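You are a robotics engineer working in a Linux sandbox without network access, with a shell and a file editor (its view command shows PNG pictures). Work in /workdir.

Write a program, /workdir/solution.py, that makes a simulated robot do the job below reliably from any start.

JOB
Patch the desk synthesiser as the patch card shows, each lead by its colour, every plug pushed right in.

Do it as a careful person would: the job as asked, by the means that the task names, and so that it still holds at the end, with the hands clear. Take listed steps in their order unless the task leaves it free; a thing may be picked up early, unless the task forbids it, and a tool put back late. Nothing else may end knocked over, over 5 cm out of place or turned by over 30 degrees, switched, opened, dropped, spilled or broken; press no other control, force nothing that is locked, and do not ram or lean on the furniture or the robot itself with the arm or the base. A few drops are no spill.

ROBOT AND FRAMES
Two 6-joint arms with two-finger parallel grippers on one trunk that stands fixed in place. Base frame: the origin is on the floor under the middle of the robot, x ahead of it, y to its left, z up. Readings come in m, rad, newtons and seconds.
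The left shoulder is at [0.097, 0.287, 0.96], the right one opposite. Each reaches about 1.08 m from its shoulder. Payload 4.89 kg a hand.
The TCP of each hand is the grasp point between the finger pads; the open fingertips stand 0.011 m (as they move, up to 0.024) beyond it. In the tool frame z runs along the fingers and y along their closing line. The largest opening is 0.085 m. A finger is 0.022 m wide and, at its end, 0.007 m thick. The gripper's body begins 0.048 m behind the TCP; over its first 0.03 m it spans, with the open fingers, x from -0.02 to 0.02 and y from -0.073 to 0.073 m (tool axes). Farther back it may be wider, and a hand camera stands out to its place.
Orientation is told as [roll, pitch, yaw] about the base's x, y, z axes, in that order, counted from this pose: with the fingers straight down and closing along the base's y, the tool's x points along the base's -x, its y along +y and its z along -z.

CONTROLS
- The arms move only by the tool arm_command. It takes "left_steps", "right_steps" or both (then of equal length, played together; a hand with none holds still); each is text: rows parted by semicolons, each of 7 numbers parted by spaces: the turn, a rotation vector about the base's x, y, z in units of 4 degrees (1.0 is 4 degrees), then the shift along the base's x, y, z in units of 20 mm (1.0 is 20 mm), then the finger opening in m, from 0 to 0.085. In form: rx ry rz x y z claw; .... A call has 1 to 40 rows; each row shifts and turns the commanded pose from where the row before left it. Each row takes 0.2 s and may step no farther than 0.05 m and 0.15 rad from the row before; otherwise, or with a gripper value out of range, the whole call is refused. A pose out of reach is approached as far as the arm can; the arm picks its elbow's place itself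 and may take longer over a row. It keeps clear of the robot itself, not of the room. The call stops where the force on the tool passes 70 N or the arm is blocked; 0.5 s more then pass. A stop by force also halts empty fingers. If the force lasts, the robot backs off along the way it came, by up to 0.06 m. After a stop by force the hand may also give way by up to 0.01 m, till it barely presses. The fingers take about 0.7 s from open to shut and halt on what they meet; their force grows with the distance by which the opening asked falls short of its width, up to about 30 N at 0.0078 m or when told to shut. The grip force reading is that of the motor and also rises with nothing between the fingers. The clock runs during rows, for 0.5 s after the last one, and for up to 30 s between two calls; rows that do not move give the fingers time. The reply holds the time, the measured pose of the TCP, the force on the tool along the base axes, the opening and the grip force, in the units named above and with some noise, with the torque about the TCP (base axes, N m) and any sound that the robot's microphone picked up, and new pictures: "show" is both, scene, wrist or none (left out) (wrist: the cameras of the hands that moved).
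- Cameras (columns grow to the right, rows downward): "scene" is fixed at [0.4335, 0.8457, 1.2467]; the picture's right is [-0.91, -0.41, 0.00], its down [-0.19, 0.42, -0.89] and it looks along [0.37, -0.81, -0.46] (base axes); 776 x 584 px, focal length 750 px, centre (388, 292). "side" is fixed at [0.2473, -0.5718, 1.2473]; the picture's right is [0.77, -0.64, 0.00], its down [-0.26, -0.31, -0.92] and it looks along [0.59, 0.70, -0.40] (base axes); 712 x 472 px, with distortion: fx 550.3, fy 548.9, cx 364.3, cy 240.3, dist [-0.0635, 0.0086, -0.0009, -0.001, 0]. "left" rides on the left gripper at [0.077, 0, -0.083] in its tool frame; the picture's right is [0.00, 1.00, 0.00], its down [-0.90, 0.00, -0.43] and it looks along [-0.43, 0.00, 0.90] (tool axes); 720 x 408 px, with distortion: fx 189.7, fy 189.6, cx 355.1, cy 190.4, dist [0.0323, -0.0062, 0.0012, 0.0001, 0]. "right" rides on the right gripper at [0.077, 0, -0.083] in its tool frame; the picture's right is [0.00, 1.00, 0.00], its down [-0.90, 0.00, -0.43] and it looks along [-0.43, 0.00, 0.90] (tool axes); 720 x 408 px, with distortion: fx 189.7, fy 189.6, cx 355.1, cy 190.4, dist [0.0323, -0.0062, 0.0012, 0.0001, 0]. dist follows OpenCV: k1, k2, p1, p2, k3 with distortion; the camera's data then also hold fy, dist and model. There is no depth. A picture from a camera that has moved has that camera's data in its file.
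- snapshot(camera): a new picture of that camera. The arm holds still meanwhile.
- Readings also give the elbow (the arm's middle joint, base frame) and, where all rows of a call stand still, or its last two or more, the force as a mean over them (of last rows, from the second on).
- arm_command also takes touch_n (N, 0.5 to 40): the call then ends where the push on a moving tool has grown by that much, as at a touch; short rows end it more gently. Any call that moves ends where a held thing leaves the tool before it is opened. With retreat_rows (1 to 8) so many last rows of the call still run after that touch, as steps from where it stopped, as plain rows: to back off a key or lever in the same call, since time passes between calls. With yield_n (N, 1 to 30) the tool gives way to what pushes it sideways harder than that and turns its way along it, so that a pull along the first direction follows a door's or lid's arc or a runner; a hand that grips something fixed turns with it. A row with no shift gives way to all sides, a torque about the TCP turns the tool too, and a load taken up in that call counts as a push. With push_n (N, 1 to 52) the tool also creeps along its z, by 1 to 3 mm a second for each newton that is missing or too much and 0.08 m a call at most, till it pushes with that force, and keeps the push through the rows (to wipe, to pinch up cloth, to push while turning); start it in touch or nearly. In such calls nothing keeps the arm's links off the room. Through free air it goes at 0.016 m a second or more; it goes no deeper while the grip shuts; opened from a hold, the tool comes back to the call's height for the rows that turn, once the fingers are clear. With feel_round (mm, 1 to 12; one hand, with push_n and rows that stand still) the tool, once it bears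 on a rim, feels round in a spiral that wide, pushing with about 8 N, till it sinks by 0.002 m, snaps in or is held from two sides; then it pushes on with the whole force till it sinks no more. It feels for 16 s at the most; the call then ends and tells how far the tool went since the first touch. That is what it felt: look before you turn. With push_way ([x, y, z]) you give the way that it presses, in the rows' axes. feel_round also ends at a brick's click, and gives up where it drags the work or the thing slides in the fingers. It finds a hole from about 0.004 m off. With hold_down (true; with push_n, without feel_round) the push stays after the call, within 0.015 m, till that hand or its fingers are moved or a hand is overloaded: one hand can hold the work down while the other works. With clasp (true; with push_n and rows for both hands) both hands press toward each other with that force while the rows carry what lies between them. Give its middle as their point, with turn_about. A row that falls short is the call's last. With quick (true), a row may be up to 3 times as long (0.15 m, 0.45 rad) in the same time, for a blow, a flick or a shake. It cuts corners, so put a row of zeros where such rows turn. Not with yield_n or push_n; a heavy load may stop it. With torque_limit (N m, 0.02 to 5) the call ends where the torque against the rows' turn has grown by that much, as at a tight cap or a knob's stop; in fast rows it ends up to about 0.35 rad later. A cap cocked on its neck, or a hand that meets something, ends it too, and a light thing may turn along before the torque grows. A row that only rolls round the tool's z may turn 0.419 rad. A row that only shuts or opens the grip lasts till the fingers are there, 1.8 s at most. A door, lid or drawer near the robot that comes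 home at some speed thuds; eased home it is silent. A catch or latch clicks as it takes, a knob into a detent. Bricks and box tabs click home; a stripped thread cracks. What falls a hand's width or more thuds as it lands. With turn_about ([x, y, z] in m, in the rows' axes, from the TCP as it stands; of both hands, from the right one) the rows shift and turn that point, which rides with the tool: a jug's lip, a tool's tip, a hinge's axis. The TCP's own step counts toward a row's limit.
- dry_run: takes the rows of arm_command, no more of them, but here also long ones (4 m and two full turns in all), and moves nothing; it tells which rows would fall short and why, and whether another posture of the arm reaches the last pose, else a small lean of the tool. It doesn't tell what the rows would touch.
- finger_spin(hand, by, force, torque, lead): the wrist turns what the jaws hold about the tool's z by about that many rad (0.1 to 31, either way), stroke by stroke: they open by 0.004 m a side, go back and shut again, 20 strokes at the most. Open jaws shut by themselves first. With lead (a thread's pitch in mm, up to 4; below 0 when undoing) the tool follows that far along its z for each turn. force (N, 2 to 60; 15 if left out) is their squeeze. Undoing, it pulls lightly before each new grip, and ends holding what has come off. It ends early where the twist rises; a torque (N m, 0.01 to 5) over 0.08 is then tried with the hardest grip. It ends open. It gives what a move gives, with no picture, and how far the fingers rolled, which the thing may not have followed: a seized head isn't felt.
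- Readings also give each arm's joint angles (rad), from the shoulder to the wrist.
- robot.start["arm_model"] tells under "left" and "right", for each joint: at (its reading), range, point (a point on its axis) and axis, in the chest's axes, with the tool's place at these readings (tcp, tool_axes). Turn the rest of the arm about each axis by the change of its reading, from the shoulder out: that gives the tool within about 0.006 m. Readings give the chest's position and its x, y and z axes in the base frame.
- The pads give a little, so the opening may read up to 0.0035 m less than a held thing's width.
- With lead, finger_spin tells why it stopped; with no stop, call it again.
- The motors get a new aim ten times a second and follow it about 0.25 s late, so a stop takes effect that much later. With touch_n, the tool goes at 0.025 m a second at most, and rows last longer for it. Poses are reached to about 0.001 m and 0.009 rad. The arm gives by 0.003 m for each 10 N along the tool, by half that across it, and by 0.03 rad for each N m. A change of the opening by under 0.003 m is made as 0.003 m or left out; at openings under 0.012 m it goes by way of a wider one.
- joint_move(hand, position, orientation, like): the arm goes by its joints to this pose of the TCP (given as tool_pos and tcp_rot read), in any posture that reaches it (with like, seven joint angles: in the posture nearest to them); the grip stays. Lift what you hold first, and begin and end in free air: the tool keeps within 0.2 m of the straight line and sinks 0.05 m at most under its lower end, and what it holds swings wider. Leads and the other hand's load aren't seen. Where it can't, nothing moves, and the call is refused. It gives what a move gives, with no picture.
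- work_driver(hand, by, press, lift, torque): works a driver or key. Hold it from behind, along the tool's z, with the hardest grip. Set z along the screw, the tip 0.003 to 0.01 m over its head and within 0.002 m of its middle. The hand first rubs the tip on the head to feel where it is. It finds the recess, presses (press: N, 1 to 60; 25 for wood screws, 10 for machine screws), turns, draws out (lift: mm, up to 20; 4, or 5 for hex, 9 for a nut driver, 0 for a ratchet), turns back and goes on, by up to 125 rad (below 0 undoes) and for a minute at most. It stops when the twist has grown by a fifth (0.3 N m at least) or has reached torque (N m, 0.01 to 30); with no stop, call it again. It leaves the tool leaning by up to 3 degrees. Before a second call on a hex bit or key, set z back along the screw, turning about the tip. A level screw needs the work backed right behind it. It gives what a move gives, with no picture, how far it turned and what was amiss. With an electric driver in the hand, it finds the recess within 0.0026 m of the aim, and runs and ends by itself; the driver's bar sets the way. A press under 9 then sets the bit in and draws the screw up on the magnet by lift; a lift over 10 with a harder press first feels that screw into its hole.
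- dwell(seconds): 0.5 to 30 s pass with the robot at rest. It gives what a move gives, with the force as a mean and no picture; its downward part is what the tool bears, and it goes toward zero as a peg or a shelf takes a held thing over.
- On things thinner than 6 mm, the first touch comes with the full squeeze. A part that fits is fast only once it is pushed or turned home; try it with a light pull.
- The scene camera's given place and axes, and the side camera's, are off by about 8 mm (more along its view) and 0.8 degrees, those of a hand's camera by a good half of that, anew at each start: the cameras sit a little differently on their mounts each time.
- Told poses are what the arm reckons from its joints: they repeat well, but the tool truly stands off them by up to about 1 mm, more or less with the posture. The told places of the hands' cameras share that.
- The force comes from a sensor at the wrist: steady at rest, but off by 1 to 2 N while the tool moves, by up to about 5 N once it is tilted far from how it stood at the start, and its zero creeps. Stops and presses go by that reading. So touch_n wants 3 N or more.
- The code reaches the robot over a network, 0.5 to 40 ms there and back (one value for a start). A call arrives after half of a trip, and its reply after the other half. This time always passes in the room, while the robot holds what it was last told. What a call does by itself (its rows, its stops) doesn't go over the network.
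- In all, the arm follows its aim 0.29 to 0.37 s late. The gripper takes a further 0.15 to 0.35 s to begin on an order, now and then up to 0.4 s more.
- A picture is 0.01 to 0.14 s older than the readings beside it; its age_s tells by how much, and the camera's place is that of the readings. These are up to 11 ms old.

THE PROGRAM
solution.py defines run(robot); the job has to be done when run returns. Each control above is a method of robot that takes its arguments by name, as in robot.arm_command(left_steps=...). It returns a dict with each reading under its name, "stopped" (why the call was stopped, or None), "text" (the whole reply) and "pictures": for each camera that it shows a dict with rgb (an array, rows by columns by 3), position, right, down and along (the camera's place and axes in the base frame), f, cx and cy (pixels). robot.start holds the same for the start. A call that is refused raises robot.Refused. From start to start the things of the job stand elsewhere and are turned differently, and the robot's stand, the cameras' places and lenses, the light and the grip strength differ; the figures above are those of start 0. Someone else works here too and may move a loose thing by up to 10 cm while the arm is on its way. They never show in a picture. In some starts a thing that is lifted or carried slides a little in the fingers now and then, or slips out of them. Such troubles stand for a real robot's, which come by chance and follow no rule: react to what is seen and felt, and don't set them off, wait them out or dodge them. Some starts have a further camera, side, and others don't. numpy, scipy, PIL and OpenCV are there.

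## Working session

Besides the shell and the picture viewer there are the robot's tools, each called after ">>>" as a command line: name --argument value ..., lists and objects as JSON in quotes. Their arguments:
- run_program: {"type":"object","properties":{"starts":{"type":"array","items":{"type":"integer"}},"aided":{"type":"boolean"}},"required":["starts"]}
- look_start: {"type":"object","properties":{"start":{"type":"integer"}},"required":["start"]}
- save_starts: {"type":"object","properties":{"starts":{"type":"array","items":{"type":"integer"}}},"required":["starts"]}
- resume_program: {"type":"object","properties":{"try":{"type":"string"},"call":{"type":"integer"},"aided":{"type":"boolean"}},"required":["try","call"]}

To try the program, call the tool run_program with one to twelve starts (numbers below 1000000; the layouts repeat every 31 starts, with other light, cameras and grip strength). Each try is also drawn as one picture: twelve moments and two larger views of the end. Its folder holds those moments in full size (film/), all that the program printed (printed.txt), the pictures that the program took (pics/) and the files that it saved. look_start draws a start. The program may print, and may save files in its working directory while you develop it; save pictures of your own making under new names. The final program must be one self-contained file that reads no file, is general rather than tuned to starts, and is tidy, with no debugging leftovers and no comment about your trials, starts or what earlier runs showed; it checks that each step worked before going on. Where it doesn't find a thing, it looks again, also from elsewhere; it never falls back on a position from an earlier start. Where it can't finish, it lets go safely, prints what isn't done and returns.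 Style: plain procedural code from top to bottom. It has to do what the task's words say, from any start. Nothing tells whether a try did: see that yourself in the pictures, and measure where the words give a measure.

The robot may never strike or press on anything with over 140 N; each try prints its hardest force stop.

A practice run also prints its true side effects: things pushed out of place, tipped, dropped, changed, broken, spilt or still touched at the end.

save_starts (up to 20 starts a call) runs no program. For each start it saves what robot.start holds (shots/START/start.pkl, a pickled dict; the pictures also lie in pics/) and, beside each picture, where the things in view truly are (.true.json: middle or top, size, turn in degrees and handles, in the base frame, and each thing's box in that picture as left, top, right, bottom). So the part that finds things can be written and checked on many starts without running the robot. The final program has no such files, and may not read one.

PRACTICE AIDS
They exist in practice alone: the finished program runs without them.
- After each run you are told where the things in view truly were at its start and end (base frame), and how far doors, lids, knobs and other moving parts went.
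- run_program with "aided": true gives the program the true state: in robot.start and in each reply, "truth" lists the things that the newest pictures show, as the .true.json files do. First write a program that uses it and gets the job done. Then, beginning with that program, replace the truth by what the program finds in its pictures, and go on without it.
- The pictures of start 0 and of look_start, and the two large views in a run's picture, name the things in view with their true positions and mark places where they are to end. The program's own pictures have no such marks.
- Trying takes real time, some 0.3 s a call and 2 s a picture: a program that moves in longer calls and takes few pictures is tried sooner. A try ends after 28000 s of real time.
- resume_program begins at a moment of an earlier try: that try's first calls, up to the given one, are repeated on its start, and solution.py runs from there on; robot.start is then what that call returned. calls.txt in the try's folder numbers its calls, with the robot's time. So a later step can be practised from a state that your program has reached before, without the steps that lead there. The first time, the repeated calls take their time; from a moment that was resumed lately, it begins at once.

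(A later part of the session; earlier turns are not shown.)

>>> run_program --starts '[3112,3114,3118,3119,31020,31022,31024,31025,620026,620027,620030,620001]' --aided true

```text
start 3112: the program ran to its end; ended at 980 s after 476 calls; force stops 0; side effects: none; picture: runs/016_start3112/film.png
truly, at the start (base frame, m): yellow patch lead middle [0.746, 0.328, 0.747]; yellow patch plug middle [0.878, 0.325, 0.75], turned -98.0 degrees; yellow patch plug middle [0.873, 0.294, 0.75], turned -98.0 degrees; green patch lead middle [0.77, -0.353, 0.747]; green patch plug middle [0.894, -0.309, 0.75], turned -77.0 degrees; green patch plug middle [0.901, -0.339, 0.75], turned -77.0 degrees; red patch lead middle [0.755, 0.39, 0.747]; red patch plug middle [0.886, 0.387, 0.75], turned -98.0 degrees; red patch plug middle [0.882, 0.356, 0.75], turned -98.0 degrees; blue patch lead middle [0.738, 0.267, 0.747]; blue patch plug middle [0.869, 0.264, 0.75], turned -98.0 degrees; blue patch plug middle [0.865, 0.233, 0.75], turned -98.0 degrees; white patch lead middle [0.751, -0.271, 0.747]; white patch plug middle [0.875, -0.227, 0.75], turned -77.0 degrees; white patch plug middle [0.882, -0.257, 0.75], turned -77.0 degrees; left lead tray middle [0.772, 0.324, 0.745], turned -98.0 degrees
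truly, at the end (base frame, m): yellow patch lead middle [0.674, 0.03, 0.76]; yellow patch plug middle [0.791, 0.077, 0.78], turned -85.0 degrees; yellow patch plug middle [0.799, -0.004, 0.78], turned -86.0 degrees; green patch lead middle [0.683, 0.038, 0.768]; green patch plug middle [0.789, 0.131, 0.78], turned 97.0 degrees; green patch plug middle [0.801, -0.031, 0.78], turned -86.0 degrees; red patch lead middle [0.7, -0.01, 0.771]; red patch plug middle [0.789, 0.104, 0.78], turned -85.0 degrees; red patch plug middle [0.807, -0.111, 0.78], turned 94.0 degrees; blue patch lead middle [0.698, -0.051, 0.764]; blue patch plug middle [0.794, 0.05, 0.78], turned -85.0 degrees; blue patch plug middle [0.809, -0.138, 0.78], turned -86.0 degrees; white patch lead middle [0.68, -0.019, 0.756]; white patch plug middle [0.797, 0.023, 0.78], turned -85.0 degrees; white patch plug middle [0.803, -0.058, 0.78], turned -86.0 degrees; left lead tray middle [0.772, 0.324, 0.745], turned -98.0 degrees
fails 2 real 2036

start 3114: the program ran to its end; ended at 1836 s after 1056 calls; force stops 0; side effects: none; picture: runs/016_start3114/film.png
truly, at the start (base frame, m): yellow patch lead middle [0.787, 0.325, 0.747]; yellow patch plug middle [0.916, 0.346, 0.75], turned -88.0 degrees; yellow patch plug middle [0.918, 0.315, 0.75], turned -88.0 degrees; green patch lead middle [0.736, -0.311, 0.747]; green patch plug middle [0.868, -0.307, 0.75], turned -95.0 degrees; green patch plug middle [0.865, -0.338, 0.75], turned -95.0 degrees; red patch lead middle [0.784, 0.387, 0.747]; red patch plug middle [0.914, 0.408, 0.75], turned -88.0 degrees; red patch plug middle [0.915, 0.377, 0.75], turned -88.0 degrees; blue patch lead middle [0.789, 0.263, 0.747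]; blue patch plug middle [0.919, 0.284, 0.75], turned -88.0 degrees; blue patch plug middle [0.92, 0.253, 0.75], turned -88.0 degrees; white patch lead middle [0.743, -0.227, 0.747]; white patch plug middle [0.875, -0.223, 0.75], turned -95.0 degrees; white patch plug middle [0.872, -0.254, 0.75], turned -95.0 degrees; left lead tray middle [0.813, 0.326, 0.745], turned -88.0 degrees
truly, at the end (base frame, m): yellow patch lead middle [0.72, 0.067, 0.76]; yellow patch plug middle [0.837, 0.111, 0.78], turned -84.0 degrees; yellow patch plug middle [0.844, 0.03, 0.78], turned -86.0 degrees; green patch lead middle [0.728, 0.071, 0.766]; green patch plug middle [0.832, 0.164, 0.78], turned 96.0 degrees; green patch plug middle [0.847, 0.003, 0.78], turned -85.0 degrees; red patch lead middle [0.727, 0.191, 0.766]; red patch plug middle [0.798, 0.092, 0.751], turned 33.0 degrees; red patch plug middle [0.834, 0.138, 0.78], turned 95.0 degrees; blue patch lead middle [0.746, -0.019, 0.76]; blue patch plug middle [0.839, 0.084, 0.78], turned -84.0 degrees; blue patch plug middle [0.857, -0.104, 0.78], turned -85.0 degrees; white patch lead middle [0.723, 0.015, 0.761]; white patch plug middle [0.841, 0.057, 0.78], turned 99.0 degrees; white patch plug middle [0.849, -0.024, 0.78], turned -85.0 degrees; desk synthesiser middle [0.918, 0.037, 0.799], turned -85.0 degrees
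dev stop
fails 1 real 2699

start 3118: the program ran to its end; ended at 832 s after 398 calls; force stops 0; side effects: none; picture: runs/016_start3118/film.png
truly, at the start (base frame, m): yellow patch lead middle [0.781, 0.315, 0.747]; yellow patch plug middle [0.911, 0.332, 0.75], turned -89.0 degrees; yellow patch plug middle [0.912, 0.301, 0.75], turned -90.0 degrees; green patch lead middle [0.763, -0.33, 0.747]; green patch plug middle [0.894, -0.322, 0.75], turned -93.0 degrees; green patch plug middle [0.892, -0.353, 0.75], turned -93.0 degrees; red patch lead middle [0.781, 0.377, 0.747]; red patch plug middle [0.911, 0.394, 0.75], turned -89.0 degrees; red patch plug middle [0.911, 0.363, 0.75], turned -90.0 degrees; blue patch lead middle [0.782, 0.254, 0.747]; blue patch plug middle [0.912, 0.27, 0.75], turned -89.0 degrees; blue patch plug middle [0.912, 0.239, 0.75], turned -90.0 degrees; white patch lead middle [0.768, -0.246, 0.747]; white patch plug middle [0.899, -0.239, 0.75], turned -93.0 degrees; white patch plug middle [0.897, -0.27, 0.75], turned -93.0 degrees
truly, at the end (base frame, m): yellow patch lead middle [0.711, 0.041, 0.759]; yellow patch plug middle [0.823, 0.098, 0.78], turned -81.0 degrees; yellow patch plug middle [0.835, 0.018, 0.78], turned -74.0 degrees; green patch lead middle [0.718, 0.049, 0.768]; green patch plug middle [0.815, 0.152, 0.78], turned 99.0 degrees; green patch plug middle [0.839, -0.008, 0.78], turned -81.0 degrees; red patch lead middle [0.736, 0.005, 0.766]; red patch plug middle [0.819, 0.125, 0.78], turned -81.0 degrees; red patch plug middle [0.851, -0.088, 0.78], turned -72.0 degrees; blue patch lead middle [0.74, -0.037, 0.761]; blue patch plug middle [0.827, 0.072, 0.78], turned -81.0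 degrees; blue patch plug middle [0.855, -0.115, 0.78], turned -82.0 degrees; white patch lead middle [0.715, -0.007, 0.762]; white patch plug middle [0.831, 0.045, 0.78], turned 101.0 degrees; white patch plug middle [0.843, -0.035, 0.78], turned -82.0 degrees; right lead tray middle [0.792, -0.29, 0.745], turned -93.0 degrees
fails 0 real 1645

start 3119: the program ran to its end; ended at 1833 s after 1028 calls; force stops 0; side effects: none; picture: runs/016_start3119/film.png
truly, at the start (base frame, m): yellow patch lead middle [0.751, 0.316, 0.747]; yellow patch plug middle [0.881, 0.333, 0.75], turned -89.0 degrees; yellow patch plug middle [0.882, 0.302, 0.75], turned -89.0 degrees; green patch lead middle [0.749, -0.33, 0.747]; green patch plug middle [0.879, -0.312, 0.75], turned -89.0 degrees; green patch plug middle [0.88, -0.343, 0.75], turned -89.0 degrees; red patch lead middle [0.751, 0.378, 0.747]; red patch plug middle [0.881, 0.395, 0.75], turned -89.0 degrees; red patch plug middle [0.881, 0.364, 0.75], turned -89.0 degrees; blue patch lead middle [0.752, 0.254, 0.747]; blue patch plug middle [0.882, 0.271, 0.75], turned -89.0 degrees; blue patch plug middle [0.883, 0.24, 0.75], turned -89.0 degrees; white patch lead middle [0.747, -0.246, 0.747]; white patch plug middle [0.878, -0.228, 0.75], turned -89.0 degrees; white patch plug middle [0.878, -0.259, 0.75], turned -89.0 degrees; right lead tray middle [0.775, -0.288, 0.745], turned -89.0 degrees
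truly, at the end (base frame, m): yellow patch lead middle [0.708, 0.065, 0.758]; yellow patch plug middle [0.827, 0.092, 0.78], turned -92.0 degrees; yellow patch plug middle [0.824, 0.011, 0.78], turned -82.0 degrees; green patch lead middle [0.713, 0.068, 0.764]; green patch plug middle [0.829, 0.146, 0.78], turned 93.0 degrees; green patch plug middle [0.823, -0.016, 0.78], turned -93.0 degrees; red patch lead middle [0.74, 0.014, 0.768]; red patch plug middle [0.819, -0.097, 0.78], turned 87.0 degrees; red patch plug middle [0.828, 0.118, 0.78], turned -91.0 degrees; blue patch lead middle [0.696, 0.063, 0.746]; blue patch plug middle [0.812, 0.089, 0.746], turned 102.0 degrees; blue patch plug middle [0.823, 0.065, 0.78], turned 88.0 degrees; white patch lead middle [0.705, 0.012, 0.757]; white patch plug middle [0.825, 0.038, 0.78], turned -92.0 degrees; white patch plug middle [0.822, -0.043, 0.78], turned -92.0 degrees; desk synthesiser middle [0.899, 0.008, 0.799], turned -92.0 degrees
dev stop
fails 2 real 2965

start 31020: the program ran to its end; ended at 1817 s after 870 calls; force stops 0; side effects: none; picture: runs/016_start31020/film.png
truly, at the start (base frame, m): yellow patch lead middle [0.81, 0.373, 0.747]; yellow patch plug middle [0.94, 0.39, 0.75], turned -90.0 degrees; yellow patch plug middle [0.94, 0.359, 0.75], turned -90.0 degrees; green patch lead middle [0.746, -0.258, 0.747]; green patch plug middle [0.877, -0.252, 0.75], turned -94.0 degrees; green patch plug middle [0.875, -0.283, 0.75], turned -94.0 degrees; red patch lead middle [0.81, 0.436, 0.747]; red patch plug middle [0.94, 0.452, 0.75], turned -90.0 degrees; red patch plug middle [0.94, 0.42, 0.75], turned -90.0 degrees; blue patch lead middle [0.81, 0.312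, 0.747]; blue patch plug middle [0.941, 0.327, 0.75], turned -90.0 degrees; blue patch plug middle [0.941, 0.297, 0.75], turned -90.0 degrees; white patch lead middle [0.751, -0.174, 0.747]; white patch plug middle [0.883, -0.168, 0.75], turned -94.0 degrees; white patch plug middle [0.881, -0.199, 0.75], turned -94.0 degrees; left lead tray middle [0.836, 0.374, 0.745], turned -90.0 degrees
truly, at the end (base frame, m): yellow patch lead middle [0.71, 0.138, 0.756]; yellow patch plug middle [0.81, 0.153, 0.78], turned -85.0 degrees; yellow patch plug middle [0.816, 0.073, 0.78], turned -86.0 degrees; green patch lead middle [0.675, 0.095, 0.759]; green patch plug middle [0.806, 0.207, 0.78], turned 95.0 degrees; green patch plug middle [0.72, 0.037, 0.747], turned -68.0 degrees; red patch lead middle [0.714, 0.067, 0.766]; red patch plug middle [0.808, 0.18, 0.78], turned -85.0 degrees; red patch plug middle [0.824, -0.035, 0.78], turned 93.0 degrees; blue patch lead middle [0.715, 0.028, 0.758]; blue patch plug middle [0.812, 0.126, 0.78], turned -84.0 degrees; blue patch plug middle [0.825, -0.062, 0.78], turned -87.0 degrees; white patch lead middle [0.696, 0.053, 0.758]; white patch plug middle [0.814, 0.099, 0.78], turned 95.0 degrees; white patch plug middle [0.819, 0.019, 0.78], turned -86.0 degrees; desk synthesiser middle [0.89, 0.078, 0.799], turned -86.0 degrees
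dev stop
fails 5 real 3374

start 31022: the program ran to its end; ended at 1809 s after 1025 calls; force stops 1, the hardest at 70 N; side effects: none; picture: runs/016_start31022/film.png
truly, at the start (base frame, m): yellow patch lead middle [0.785, 0.373, 0.747]; yellow patch plug middle [0.916, 0.381, 0.75], turned -93.0 degrees; yellow patch plug middle [0.914, 0.35, 0.75], turned -93.0 degrees; green patch lead middle [0.748, -0.28, 0.747]; green patch plug middle [0.877, -0.256, 0.75], turned -86.0 degrees; green patch plug middle [0.879, -0.287, 0.75], turned -86.0 degrees; red patch lead middle [0.789, 0.435, 0.747]; red patch plug middle [0.92, 0.443, 0.75], turned -93.0 degrees; red patch plug middle [0.918, 0.411, 0.75], turned -93.0 degrees; blue patch lead middle [0.781, 0.311, 0.747]; blue patch plug middle [0.912, 0.319, 0.75], turned -93.0 degrees; blue patch plug middle [0.911, 0.288, 0.75], turned -93.0 degrees; white patch lead middle [0.742, -0.196, 0.747]; white patch plug middle [0.871, -0.172, 0.75], turned -86.0 degrees; white patch plug middle [0.873, -0.203, 0.75], turned -86.0 degrees; right lead tray middle [0.771, -0.237, 0.745], turned -86.0 degrees
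truly, at the end (base frame, m): yellow patch lead middle [0.697, 0.06, 0.757]; yellow patch plug middle [0.825, 0.042, 0.78], turned -76.0 degrees; yellow patch plug middle [0.805, 0.121, 0.78], turned -76.0 degrees; green patch lead middle [0.704, 0.066, 0.764]; green patch plug middle [0.792, 0.173, 0.78], turned 105.0 degrees; green patch plug middle [0.831, 0.016, 0.78], turned -77.0 degrees; red patch lead middle [0.729, 0.02, 0.764]; red patch plug middle [0.799, 0.147, 0.78], turned -76.0 degrees; red patch plug middle [0.85, -0.063, 0.78], turned -77.0 degrees; blue patch lead middle [0.734, -0.018, 0.757]; blue patch plug middle [0.812, 0.094, 0.78], turned -76.0 degrees; blue patch plug middle [0.857, -0.089, 0.78], turned -76.0 degrees; white patch lead middle [0.695, -0.061, 0.749]; white patch plug middle [0.836, -0.011, 0.78], turned -76.0 degrees; white patch plug middle [0.74, 0.019, 0.745], turned -67.0 degrees; desk synthesiser middle [0.897, 0.06, 0.799], turned -76.0 degrees
dev stop
fails 1 real 3079

start 31024: the program ran to its end; ended at 833 s after 404 calls; force stops 0; side effects: none; picture: runs/016_start31024/film.png
truly, at the start (base frame, m): yellow patch lead middle [0.855, 0.301, 0.747]; yellow patch plug middle [0.985, 0.292, 0.75], turned -101.0 degrees; yellow patch plug middle [0.98, 0.261, 0.75], turned -101.0 degrees; green patch lead middle [0.81, -0.382, 0.747]; green patch plug middle [0.941, -0.371, 0.75], turned -92.0 degrees; green patch plug middle [0.94, -0.402, 0.75], turned -92.0 degrees; red patch lead middle [0.866, 0.362, 0.747]; red patch plug middle [0.997, 0.353, 0.75], turned -101.0 degrees; red patch plug middle [0.991, 0.322, 0.75], turned -101.0 degrees; blue patch lead middle [0.843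, 0.24, 0.747]; blue patch plug middle [0.974, 0.231, 0.75], turned -101.0 degrees; blue patch plug middle [0.968, 0.201, 0.75], turned -101.0 degrees; white patch lead middle [0.813, -0.298, 0.747]; white patch plug middle [0.944, -0.287, 0.75], turned -92.0 degrees; white patch plug middle [0.943, -0.318, 0.75], turned -92.0 degrees; right lead tray middle [0.838, -0.341, 0.745], turned -92.0 degrees
truly, at the end (base frame, m): yellow patch lead middle [0.723, 0.019, 0.759]; yellow patch plug middle [0.845, -0.022, 0.78], turned -85.0 degrees; yellow patch plug middle [0.838, 0.058, 0.78], turned -85.0 degrees; green patch lead middle [0.737, 0.009, 0.769]; green patch plug middle [0.834, 0.112, 0.78], turned 96.0 degrees; green patch plug middle [0.848, -0.049, 0.78], turned -85.0 degrees; red patch lead middle [0.734, -0.026, 0.768]; red patch plug middle [0.855, -0.13, 0.78], turned -85.0 degrees; red patch plug middle [0.836, 0.085, 0.78], turned -85.0 degrees; blue patch lead middle [0.746, -0.068, 0.761]; blue patch plug middle [0.841, 0.031, 0.78], turned -85.0 degrees; blue patch plug middle [0.857, -0.157, 0.78], turned -85.0 degrees; white patch lead middle [0.725, -0.053, 0.769]; white patch plug middle [0.843, 0.005, 0.78], turned 96.0 degrees; white patch plug middle [0.85, -0.076, 0.78], turned -85.0 degrees; right lead tray middle [0.838, -0.341, 0.745], turned -92.0 degrees
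fails 1 real 1655

start 31025: the program ran to its end; ended at 789 s after 384 calls; force stops 0; side effects: none; picture: runs/016_start31025/film.png
truly, at the start (base frame, m): yellow patch lead middle [0.763, 0.368, 0.747]; yellow patch plug middle [0.892, 0.388, 0.75], turned -88.0 degrees; yellow patch plug middle [0.894, 0.357, 0.75], turned -88.0 degrees; green patch lead middle [0.757, -0.285, 0.747]; green patch plug middle [0.886, -0.262, 0.75], turned -87.0 degrees; green patch plug middle [0.888, -0.293, 0.75], turned -87.0 degrees; red patch lead middle [0.761, 0.43, 0.747]; red patch plug middle [0.89, 0.45, 0.75], turned -88.0 degrees; red patch plug middle [0.891, 0.419, 0.75], turned -88.0 degrees; blue patch lead middle [0.765, 0.306, 0.747]; blue patch plug middle [0.895, 0.326, 0.75], turned -88.0 degrees; blue patch plug middle [0.896, 0.295, 0.75], turned -88.0 degrees; white patch lead middle [0.752, -0.201, 0.747]; white patch plug middle [0.881, -0.179, 0.75], turned -87.0 degrees; white patch plug middle [0.883, -0.21, 0.75], turned -87.0 degrees; left lead tray middle [0.789, 0.369, 0.745], turned -88.0 degrees
truly, at the end (base frame, m): yellow patch lead middle [0.693, 0.095, 0.762]; yellow patch plug middle [0.799, 0.144, 0.78], turned -78.0 degrees; yellow patch plug middle [0.816, 0.065, 0.78], turned 99.0 degrees; green patch lead middle [0.695, 0.092, 0.77]; green patch plug middle [0.79, 0.197, 0.78], turned 102.0 degrees; green patch plug middle [0.821, 0.039, 0.78], turned -79.0 degrees; red patch lead middle [0.718, 0.046, 0.769]; red patch plug middle [0.795, 0.171, 0.78], turned -78.0 degrees; red patch plug middle [0.838, -0.041, 0.78], turned -79.0 degrees; blue patch lead middle [0.721, 0.005, 0.762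]; blue patch plug middle [0.805, 0.118, 0.78], turned -78.0 degrees; blue patch plug middle [0.843, -0.067, 0.78], turned -78.0 degrees; white patch lead middle [0.696, 0.037, 0.76]; white patch plug middle [0.811, 0.091, 0.78], turned -78.0 degrees; white patch plug middle [0.825, 0.012, 0.78], turned -79.0 degrees; empty can middle [0.445, -0.61, 0.957], turned 180.0 degrees
fails 0 real 1643

start 620026: the program ran to its end; ended at 1854 s after 899 calls; force stops 0; side effects: none; picture: runs/016_start620026/film.png
truly, at the start (base frame, m): yellow patch lead middle [0.753, 0.373, 0.747]; yellow patch plug middle [0.883, 0.386, 0.75], turned -91.0 degrees; yellow patch plug middle [0.883, 0.355, 0.75], turned -91.0 degrees; green patch lead middle [0.744, -0.267, 0.747]; green patch plug middle [0.876, -0.262, 0.75], turned -94.0 degrees; green patch plug middle [0.873, -0.293, 0.75], turned -94.0 degrees; red patch lead middle [0.754, 0.435, 0.747]; red patch plug middle [0.884, 0.449, 0.75], turned -91.0 degrees; red patch plug middle [0.884, 0.417, 0.75], turned -91.0 degrees; blue patch lead middle [0.752, 0.311, 0.747]; blue patch plug middle [0.883, 0.324, 0.75], turned -91.0 degrees; blue patch plug middle [0.882, 0.294, 0.75], turned -91.0 degrees; white patch lead middle [0.751, -0.183, 0.747]; white patch plug middle [0.882, -0.178, 0.75], turned -94.0 degrees; white patch plug middle [0.88, -0.209, 0.75], turned -94.0 degrees; left lead tray middle [0.779, 0.372, 0.745], turned -91.0 degrees
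truly, at the end (base frame, m): yellow patch lead middle [0.686, 0.14, 0.756]; yellow patch plug middle [0.812, 0.169, 0.78], turned -99.0 degrees; yellow patch plug middle [0.799, 0.089, 0.78], turned -100.0 degrees; green patch lead middle [0.696, 0.155, 0.764]; green patch plug middle [0.82, 0.222, 0.78], turned -101.0 degrees; green patch plug middle [0.795, 0.062, 0.78], turned -100.0 degrees; red patch lead middle [0.704, 0.105, 0.767]; red patch plug middle [0.817, 0.195, 0.78], turned -99.0 degrees; red patch plug middle [0.781, -0.017, 0.78], turned -100.0 degrees; blue patch lead middle [0.691, 0.061, 0.757]; blue patch plug middle [0.807, 0.142, 0.78], turned -99.0 degrees; blue patch plug middle [0.777, -0.044, 0.78], turned 80.0 degrees; white patch lead middle [0.662, 0.04, 0.757]; white patch plug middle [0.767, 0.063, 0.748], turned 70.0 degrees; white patch plug middle [0.79, 0.035, 0.78], turned -98.0 degrees; desk synthesiser middle [0.873, 0.077, 0.799], turned -99.0 degrees
dev stop
fails 1 real 2870

start 620027: the program ran to its end; ended at 822 s after 387 calls; force stops 0; side effects: none; picture: runs/016_start620027/film.png
truly, at the start (base frame, m): yellow patch lead middle [0.761, 0.307, 0.747]; yellow patch plug middle [0.89, 0.331, 0.75], turned -86.0 degrees; yellow patch plug middle [0.892, 0.3, 0.75], turned -86.0 degrees; green patch lead middle [0.759, -0.361, 0.747]; green patch plug middle [0.881, -0.312, 0.75], turned -75.0 degrees; green patch plug middle [0.889, -0.342, 0.75], turned -75.0 degrees; red patch lead middle [0.757, 0.369, 0.747]; red patch plug middle [0.886, 0.393, 0.75], turned -86.0 degrees; red patch plug middle [0.888, 0.362, 0.75], turned -86.0 degrees; blue patch lead middle [0.765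, 0.245, 0.747]; blue patch plug middle [0.894, 0.269, 0.75], turned -86.0 degrees; blue patch plug middle [0.897, 0.239, 0.75], turned -86.0 degrees; white patch lead middle [0.737, -0.28, 0.747]; white patch plug middle [0.859, -0.231, 0.75], turned -75.0 degrees; white patch plug middle [0.867, -0.261, 0.75], turned -75.0 degrees; right lead tray middle [0.774, -0.314, 0.745], turned -75.0 degrees
truly, at the end (base frame, m): yellow patch lead middle [0.71, 0.057, 0.76]; yellow patch plug middle [0.83, 0.094, 0.78], turned -87.0 degrees; yellow patch plug middle [0.833, 0.014, 0.78], turned -86.0 degrees; green patch lead middle [0.718, 0.06, 0.767]; green patch plug middle [0.827, 0.148, 0.78], turned -87.0 degrees; green patch plug middle [0.834, -0.013, 0.78], turned -88.0 degrees; red patch lead middle [0.734, 0.011, 0.769]; red patch plug middle [0.828, 0.121, 0.78], turned -87.0 degrees; red patch plug middle [0.838, -0.094, 0.78], turned 90.0 degrees; blue patch lead middle [0.733, -0.032, 0.761]; blue patch plug middle [0.831, 0.067, 0.78], turned -87.0 degrees; blue patch plug middle [0.84, -0.121, 0.78], turned -88.0 degrees; white patch lead middle [0.713, 0.005, 0.757]; white patch plug middle [0.832, 0.04, 0.78], turned -87.0 degrees; white patch plug middle [0.835, -0.04, 0.78], turned -88.0 degrees; right lead tray middle [0.774, -0.314, 0.745], turned -75.0 degrees
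fails 0 real 1622

start 620030: the program ran to its end; ended at 1803 s after 921 calls; force stops 0; side effects: none; picture: runs/016_start620030/film.png
truly, at the start (base frame, m): yellow patch lead middle [0.772, 0.312, 0.747]; yellow patch plug middle [0.902, 0.329, 0.75], turned -89.0 degrees; yellow patch plug middle [0.902, 0.298, 0.75], turned -89.0 degrees; green patch lead middle [0.736, -0.315, 0.747]; green patch plug middle [0.866, -0.297, 0.75], turned -89.0 degrees; green patch plug middle [0.867, -0.328, 0.75], turned -89.0 degrees; red patch lead middle [0.771, 0.374, 0.747]; red patch plug middle [0.901, 0.391, 0.75], turned -89.0 degrees; red patch plug middle [0.901, 0.359, 0.75], turned -89.0 degrees; blue patch lead middle [0.772, 0.25, 0.747]; blue patch plug middle [0.902, 0.266, 0.75], turned -89.0 degrees; blue patch plug middle [0.903, 0.236, 0.75], turned -89.0 degrees; white patch lead middle [0.735, -0.231, 0.747]; white patch plug middle [0.865, -0.213, 0.75], turned -89.0 degrees; white patch plug middle [0.865, -0.244, 0.75], turned -89.0 degrees; left lead tray middle [0.798, 0.312, 0.745], turned -89.0 degrees
truly, at the end (base frame, m): yellow patch lead middle [0.704, 0.09, 0.76]; yellow patch plug middle [0.831, 0.112, 0.78], turned -103.0 degrees; yellow patch plug middle [0.813, 0.033, 0.78], turned -103.0 degrees; green patch lead middle [0.718, 0.123, 0.757]; green patch plug middle [0.806, 0.007, 0.78], turned 76.0 degrees; green patch plug middle [0.844, 0.165, 0.78], turned -104.0 degrees; red patch lead middle [0.609, 0.242, 0.744]; red patch plug middle [0.703, 0.149, 0.746], turned -138.0 degrees; red patch plug middle [0.69, 0.147, 0.748], turned -140.0 degrees; blue patch lead middle [0.703, 0.02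, 0.763]; blue patch plug middle [0.825, 0.086, 0.78], turned -103.0 degrees; blue patch plug middle [0.78, -0.097, 0.78], turned -104.0 degrees; white patch lead middle [0.676, 0.01, 0.753]; white patch plug middle [0.794, 0.008, 0.748], turned -78.0 degrees; white patch plug middle [0.8, -0.019, 0.78], turned -104.0 degrees; left lead tray middle [0.798, 0.312, 0.745], turned -89.0 degrees
dev stop
fails 8 real 2982

start 620001: the program ran to its end; ended at 1494 s after 735 calls; force stops 0; side effects: none; picture: runs/016_start620001/film.png
truly, at the start (base frame, m): yellow patch lead middle [0.743, 0.257, 0.747]; yellow patch plug middle [0.873, 0.275, 0.75], turned -89.0 degrees; yellow patch plug middle [0.873, 0.244, 0.75], turned -89.0 degrees; green patch lead middle [0.731, -0.375, 0.747]; green patch plug middle [0.861, -0.356, 0.75], turned -88.0 degrees; green patch plug middle [0.862, -0.387, 0.75], turned -88.0 degrees; red patch lead middle [0.742, 0.319, 0.747]; red patch plug middle [0.872, 0.337, 0.75], turned -89.0 degrees; red patch plug middle [0.872, 0.305, 0.75], turned -89.0 degrees; blue patch lead middle [0.744, 0.195, 0.747]; blue patch plug middle [0.874, 0.212, 0.75], turned -89.0 degrees; blue patch plug middle [0.874, 0.182, 0.75], turned -89.0 degrees; white patch lead middle [0.728, -0.291, 0.747]; white patch plug middle [0.858, -0.272, 0.75], turned -88.0 degrees; white patch plug middle [0.859, -0.303, 0.75], turned -88.0 degrees; right lead tray middle [0.756, -0.332, 0.745], turned -88.0 degrees
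truly, at the end (base frame, m): yellow patch lead middle [0.721, 0.039, 0.759]; yellow patch plug middle [0.848, 0.071, 0.78], turned -108.0 degrees; yellow patch plug middle [0.824, -0.007, 0.78], turned -107.0 degrees; green patch lead middle [0.752, 0.069, 0.761]; green patch plug middle [0.816, -0.032, 0.78], turned -109.0 degrees; green patch plug middle [0.866, 0.121, 0.78], turned 72.0 degrees; red patch lead middle [0.725, 0.034, 0.762]; red patch plug middle [0.791, -0.109, 0.78], turned -108.0 degrees; red patch plug middle [0.857, 0.096, 0.78], turned -107.0 degrees; blue patch lead middle [0.721, -0.016, 0.761]; blue patch plug middle [0.841, 0.045, 0.78], turned -108.0 degrees; blue patch plug middle [0.782, -0.135, 0.78], turned -108.0 degrees; white patch lead middle [0.706, 0.02, 0.758]; white patch plug middle [0.832, 0.019, 0.78], turned -108.0 degrees; white patch plug middle [0.807, -0.058, 0.78], turned -108.0 degrees; right lead tray middle [0.756, -0.332, 0.745], turned -88.0 degrees
fails 5 real 2948
```

```bash
cd /workdir/dev; python3 tr.py 016_start3112 016_start3114 016_start3119 016_start31020 016_start31022 016_start31024 016_start620026 016_start620030 016_start620001 016_start3118 016_start31025 016_start620027 | grep '==\|<\|FAIL\|TUG\|IN:\|again' | sed -E 's/( o)+/ o/g; s/ l0.21 r0.00//g; s/ r[0-9]+:/:/' | cut -c1-520
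```

```text
== 016_start3112
white 7 c28 t50: o <slide -8.9> P(y0.2 w24) roll0.000 IN:True [-20.6:0 -15.4:7 -13.4:6 -12.0:6 -12.0:1 -12.0:5 -12.0:3 -12.0:1 B -12.0:1 -50.0:1 -49.5:1 -42.3:4x -41.6:17 -36.4:16S -36.6:6]
yellow 2 c196 t383: o <slide -5.8> P(y-0.1 w24) roll-0.00 [-22.0:4 -16.9:5 -14.9:10 -11.5:8S -11.6:5]
green 0 c289 t578: o <slide 5.3> P(y-0.6 w24) roll0.100 [-25.6:1x -24.6:13 -20.4:19S -20.4:7]
red 1 c319 t641: o P(y-0.1 l0.03 r0.28 w18) LD o P(y0.0 w24) <drop at [-399. 85. 41.]> FAIL o P(y-0.1 l0.03 r0.28 w18) LD o P(y-0.0 w18) roll-0.10 [-24.0:2x -21.5:8 -19.1:20 -15.6:18S -15.6:6]
red 9 c402 t805: o P(y0.7 w24) <rise 6.7> roll-0.00 [-30.1:3x -23.3:7] FAIL LD o P(y-0.5 w24) roll0.000 [-22.9:5 -20.3:15 -15.5:16S -15.6:6]
== 016_start3114
blue 3 c28 t52: o <slide -8.9> P(y0.0 w24) roll-0.10 IN:True [-21.4:1 -16.2:5 -13.3:6 -12.6:7 -12.6:5 -12.6:7 -12.6:6 -12.6:4 B -11.6:0 -49.5:1 -49.6:0 -42.0:3x -41.2:18 -37.0:18S -37.2:8]
yellow 5 c210 t434: o P(y0.4 w24) <rise 4.9> roll-0.00 [-29.5:3x -20.5:4F -20.6:3 -20.0:19 -15.9:17S -15.9:8]
red 1 c303 t634: o P(y0.0 l0.03 r0.28 w18) LD o P(y0.1 w24) roll-0.00 <drop at [-108. -55. 28.]> FAIL o P(y0.6 w24) roll-0.00 [-24.3:9 -20.6:15 -15.8:18S -15.7:8]
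red 9 c378 t789: o NOGRIP o TUG o TUG o TUG o TUG o TUG o TUG o TUG o TUG o TUG o NOGRIP o TUG o
red 9 c649 t1204: o NOGRIP o TUG o TUG o TUG o TUG o TUG o TUG o TUG o NOGRIP o TUG o TUG o TUG o
red 9 c921 t1624: o NOGRIP o TUG o TUG o TUG o TUG o TUG o
== 016_start3119
blue 3 c28 t49: o P(y0.0 w24) roll-0.00 <drop at [-53. -35. -0.]> FAIL o P(y0.1 l0.03 r-0.28 w18) LD o P(y0.2 w24) roll-0.00 [-22.7:6 -17.7:9S -17.7:2]
blue 10 c101 t196: o NOGRIP o TUG o P(y0.0 l0.05 r0.00 w18)! o TUG o P(y0.2 l0.05 r0.00 w18)! o TUG o P(y0.3 l0.05 r0.00 w18) o NOGRIP o TUG o P(y-0.2 l0.05 r0.00 w18) o NOGRIP o TUG o P(y-0.2 l0.05 r0.00 w18)! o TUG o P(y-0.2 l0.05 r0.00 w18) o TUG o TUG o TUG o TUG o
red 1 c599 t1102: o P(y0.0 l0.03 r0.28 w18) LD o <slide 7.5> P(y0.1 w24) <drop at [-234. -55. 74.]> heard: thud'] FAIL o P(y0.1 w24) roll-0.00 IN:True [-24.8:1x -22.4:10 -21.0:22 -18.2:25 -16.2:25 -14.7:25 -11.6:23 -11.5:6 -11.5:9 -11.5:8 -11.6:6 B -11.8:8 -46.9:1 -47.6:1 -40.6:3x -40.1:21 -40.0:25 -36.9:22S -37.1:9]
blue 10 c734 t1362: o c? o NOGRIP o NOGRIP o TUG o P(y-0.2 l0.05 r0.00 w18)! o c? o TUG o P(y0.3 l0.05 r0.00 w18)! o NOGRIP o TUG o TUG o TUG o TUG o TUG o TUG o TUG o TUG o
== 016_start31020
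yellow 2 c183 t369: o P(y0.0 w24) <drop at [ -80. -100. 100.]> heard: thud'] FAIL o P(y0.5 w24) <drop at [-271. 96. 3.]> FAIL o P(y0.4 w24) <rise 6.5> roll-0.00 [-30.5:1x -29.7:8] FAIL LD o P(y0.1 w24) roll-0.00 [-28.2:1x -15.3:1S -15.5:2 -15.5:3]
green 6 c332 t706: o <slide 8.4> P(y-0.1 w24) <drop at [ 45. -94. 96.]> heard: thud'] FAIL o P(y1.2 l0.03 r-0.28 w18) LD o P(y0.5 l0.03 r0.00 w18)! LD o P(y0.2 w24) <drop at [ -42. -179. 35.]> FAIL o P(y0.9 w24) roll-0.00 IN:True [-28.2:1x -24.0:2F -24.3:0 -23.7:19 -23.5:36 -19.2:31 -19.1:36 -17.6:38 -14.2:34 -10.1:30 -10.0:8 -10.0:11 -10.0:7 -10.1:8 B -10.0:7 -46.7:0 -46.7:0 -31.0:1 -31.0:1]
again 6 roll-0.00 [ B -23.4:1 -50.0:0 -50.2:1 -31.1:0 -31.1:0] False
green 6 c593 t1241: o NOGRIP o NOGRIP o TUG o P(y-0.0 l0.05 r0.00 w18)! o P(y0.3 l0.03 r0.00 w18)! o P(y0.3 l0.03 r0.00 w18)! o c? o TUG o P(y1.2 l0.05 r0.00 w18)! o TUG o P(y1.4 l0.05 r0.00 w18) o TUG o P(y1.6 l0.05 r0.00 w18) o TUG o P(y0.9 l0.05 r0.00 w18)! o TUG o P(y-0.0 l0.05 r0.00 w18)!
== 016_start31022
blue 3 c28 t50: o P(y-0.1 w24) <rise 2.7> roll-0.00 [-29.2:2x -19.9:4F -19.9:3 -19.6:17 -15.3:17S -15.3:5]
blue 10 c60 t119: o P(y0.5 l0.03 r-0.28 w18) LD o P(y0.6 w24) <rise -4.3> roll-0.50 [-29.5:2x -22.1:3F -22.2:1 -21.9:17 -20.5:28 -14.9:18S -14.6:7]
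white 7 c110 t220: o P(y0.1 w24) <drop at [ 71. -93. 94.]> heard: thud'] FAIL o P(y-0.0 l0.03 r0.28 w18) LD o P(y-0.1 w24) roll0.000 [-21.6:3 -16.5:8 -14.3:10S -14.3:3]
white 4 c175 t345: o c? o c? o c? o c? c? o TUG o P(y0.3 l0.05 r0.00 w18)! o TUG o c? o TUG o TUG o P(y0.5 l0.05 r0.00 w18)! o c? o TUG o TUG o TUG o c? o TUG o TUG o TUG o
yellow 2 c455 t779: o <slide -6.6> P(y-0.1 w24) roll-0.00 [-22.0:1 -17.2:5 -15.6:12 -14.8:13 -11.0:10S -11.0:5]
green 0 c549 t974: o <slide -6.7> P(y-0.5 w24) roll0.000 IN:True [-21.6:1 -16.4:4 -14.7:10 -13.9:14 -11.1:13 -11.1:6 -11.2:6 -11.2:5 -11.1:6 B -11.3:6 -48.7:0 -49.6:1 -38.1:3S]
red 1 c588 t1050: o P(y-0.1 l0.03 r0.28 w18) LD o <slide 7.0> P(y0.1 w24) roll-0.10 [-28.6:3x -27.0:2F -27.1:3 -26.5:16 -21.9:19S -21.8:8]
white 4 c673 t1241: o NOGRIP o c? o NOGRIP o c? c? o TUG o TUG o c? o TUG o TUG o P(y0.7 l0.05 r0.00 w18)! o TUG o P(y0.2 l0.05 r0.00 w18)! o TUG o P(y-0.0 l0.05 r0.00 w18)! o TUG o TUG o TUG o TUG o
white 4 c967 t1708: o NOGRIP o c? c? o TUG o P(y0.5 l0.05 r0.00 w18)! o P(y0.4 l0.03 r0.00 w18) STOP<row 1 (left hand): the force on the tool passed its limit a>!
== 016_start31024
blue 10 c63 t127: o P(y0.2 l0.03 r-0.28 w18) LD o <slide 7.7> P(y0.3 w24) roll-0.50 [-25.4:4x -23.3:9S -23.3:9]
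white 7 c109 t219: o <slide -3.6> P(y-0.0 w24) <drop at [150. -96. 75.]> FAIL o <slide 6.4> P(y1.6 w24) roll0.100 [-34.1:3x -28.7:4F -28.6:4 -28.2:20 -23.8:23 -19.0:27S -19.0:11]
== 016_start620026
blue 3 c28 t52: o P(y-0.0 w24) <rise -3.1> roll-0.00 [-29.2:3x -20.8:3F -21.0:0 -19.7:17 -16.2:17S -16.2:5]
white 7 c107 t213: o P(y-0.1 w24) <rise 3.0> roll0.000 [-29.2:3x -19.9:3F -19.8:3 -19.8:18 -15.5:19S -15.5:8]
white 4 c140 t287: o P(y-0.5 w24) <drop at [ 17. -98. 91.]> heard: thud'] FAIL o NOGRIP o c? o c? TUG o P(y0.0 l0.05 r0.00 w18) o c? c? TUG o P(y0.3 l0.05 r0.00 w18)! o c? o TUG o P(y0.7 l0.05 r0.00 w18)! o TUG o P(y0.5 l0.05 r0.00 w18)! o TUG o TUG o P(y0.7 l0.05 r0.00 w18)! o TUG o TUG o TUG o
white 4 c695 t1430: o NOGRIP o c? c? o c? TUG o P(y0.0 l0.05 r0.00 w18)! o c? TUG o P(y0.2 l0.05 r0.00 w18)! o NOGRIP o TUG o P(y0.2 l0.05 r0.00 w18)! o TUG o P(y0.3 l0.05 r0.00 w18)! o TUG o P(y0.3 l0.05 r0.00 w18)
== 016_start620030
white 4 c60 t121: o P(y-0.4 l0.03 r0.00 w18) LD o P(y-0.6 w24) roll0.000 <drop at [-24. -85. 70.]> heard: thud'] FAIL o NOGRIP o c? c? o TUG o P(y-0.2 l0.05 r0.00 w18) o NOGRIP o c? c? TUG o P(y0.0 l0.05 r0.00 w18) o NOGRIP o NOGRIP o TUG o P(y0.0 l0.05 r0.00 w18)! o TUG o TUG o TUG o P(y0.0 l0.05 r0.00 w18) o TUG o TUG o
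blue 3 c371 t690: o P(y0.0 w24) <rise -4.1> roll-0.00 [-30.0:2x -21.4:3F -21.1:3 -20.4:17 -16.0:18S -16.0:1]
yellow 5 c481 t916: o <slide 6.6> P(y0.3 w24) roll-0.10 [-26.9:1x -25.6:8] FAIL LD o P(y-0.7 w24) roll-0.00 [-22.4:2 -19.7:11 -15.1:15S -15.1:2]
green 6 c546 t1072: o P(y0.0 w24) <drop at [193. -95. 65.]> heard: thud'] FAIL o P(y-0.2 w24) <drop at [182. -94. 65.]> FAIL o P(y0.8 w24) roll0.000 [-22.7:5x -21.2:10 -19.3:21 -14.9:17S -15.0:8]
green 0 c612 t1209: o P(y-0.3 w24) roll0.300 <drop at [-135. -55. 27.]> FAIL o P(y0.2 w24) <drop at [-140. -55. 1.]> <drop at [-138. -60. 22.]> FAIL o P(y0.3 w24) roll-0.00 [-23.1:2x -21.6:15 -16.0:17S -15.9:6]
red 1 c691 t1380: o P(y0.0 l0.03 r0.28 w18) LD o <slide -8.3> P(y0.0 w24) roll-0.00 <drop at [-108. -38. 7.]> FAIL o P(y0.3 w24) <drop at [-125. -93. 95.]> heard: thud'] FAIL o P(y-0.8 w24)! o TUG o P(y-1.0 l0.05 r0.00 w18)! o TUG o P(y-0.9 l0.05 r0.00 w18) o TUG o TUG o TUG o
== 016_start620001
yellow 5 c196 t405: o P(y0.4 w24) roll-0.00 <drop at [ -0. -55. 28.]> FAIL o NOGRIP o c? o TUG o P(y-0.3 l0.05 r0.00 w18) o TUG o P(y-0.2 l0.05 r0.00 w18) o TUG o P(y0.0 l0.05 r0.00 w18) o P(y-1.2 l0.03 r0.28 w18) LD o c? c? o P(y-1.7 l0.03 r0.28 w18) LD o P(y-1.0 w24) roll0.000 [-23.0:3 -20.2:11 -16.0:14S -16.1:7]
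green 6 c414 t857: o P(y0.0 w24) <rise 4.3> <drop at [218. -95. 62.]> heard: thud'] FAIL o P(y-0.2 w24) roll0.000 [-23.2:5 -20.7:14 -16.4:18S -16.4:4]
red 1 c491 t1022: o P(y0.0 l0.03 r0.28 w18) LD o P(y0.1 w24) <drop at [-108. -100. 100.]> heard: thud'] FAIL o P(y0.4 w24) roll-0.00 [-23.2:6 -18.1:9S -18.1:3]
red 9 c555 t1147: o c? c? o TUG o P(y-1.0 l0.05 r0.00 w18)! o P(y-1.5 w24) roll-0.00 <drop at [ 63. -85. 70.]> FAIL o <slide 8.7> P(y-1.3 w24) FAIL o c? o TUG o P(y-1.4 l0.05 r0.00 w18)! o P(y-1.1 l0.03 r0.28 w18) LD o P(y-1.4 w18) roll0.100 [-22.7:5x -21.5:10 -19.3:20 -15.4:16S -15.3:6]
== 016_start3118
blue 3 c28 t54: o P(y0.0 w24) <rise -2.2> roll-0.00 [-29.4:1x -22.0:4F -21.9:2 -21.0:17 -16.3:19S -16.3:5]
red 1 c311 t644: o P(y0.0 l0.03 r0.28 w18) LD o <slide 3.6> P(y0.1 w24) roll-0.10 [-26.0:2x -24.8:13 -19.3:16S -19.3:4]
== 016_start31025
blue 10 c58 t113: o P(y0.1 l0.03 r-0.28 w18) LD o P(y0.4 w24) <rise -3.1> roll-0.50 [-24.2:5 -19.9:8 -15.2:14S -15.2:4]
white 7 c105 t208: o <slide -5.6> P(y0.1 w24) roll0.000 IN:True [-21.3:2 -16.4:6 -15.4:12 -14.8:17 -14.0:21 -11.3:17 -11.2:5 -11.2:9 -11.2:6 -11.2:4 B -11.1:4 -48.2:1 -47.7:1 -38.2:4x]
red 1 c297 t606: o P(y0.1 l0.03 r0.28 w18) LD o <slide 8.4> P(y0.1 w24) roll-0.10 [-30.4:2x -29.2:2F -29.4:3 -29.0:15 -24.1:20S -24.1:13]
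== 016_start620027
yellow 5 c199 t419: o <slide -8.9> P(y0.5 w24) roll-0.00 IN:True [-21.8:1 -16.4:5 -12.9:4 -12.9:3 -12.8:3 -12.6:8 -12.5:4 B -12.1:1 -49.9:0 -50.7:0 -40.3:1x -40.0:16 -36.8:19S -37.1:9]
```

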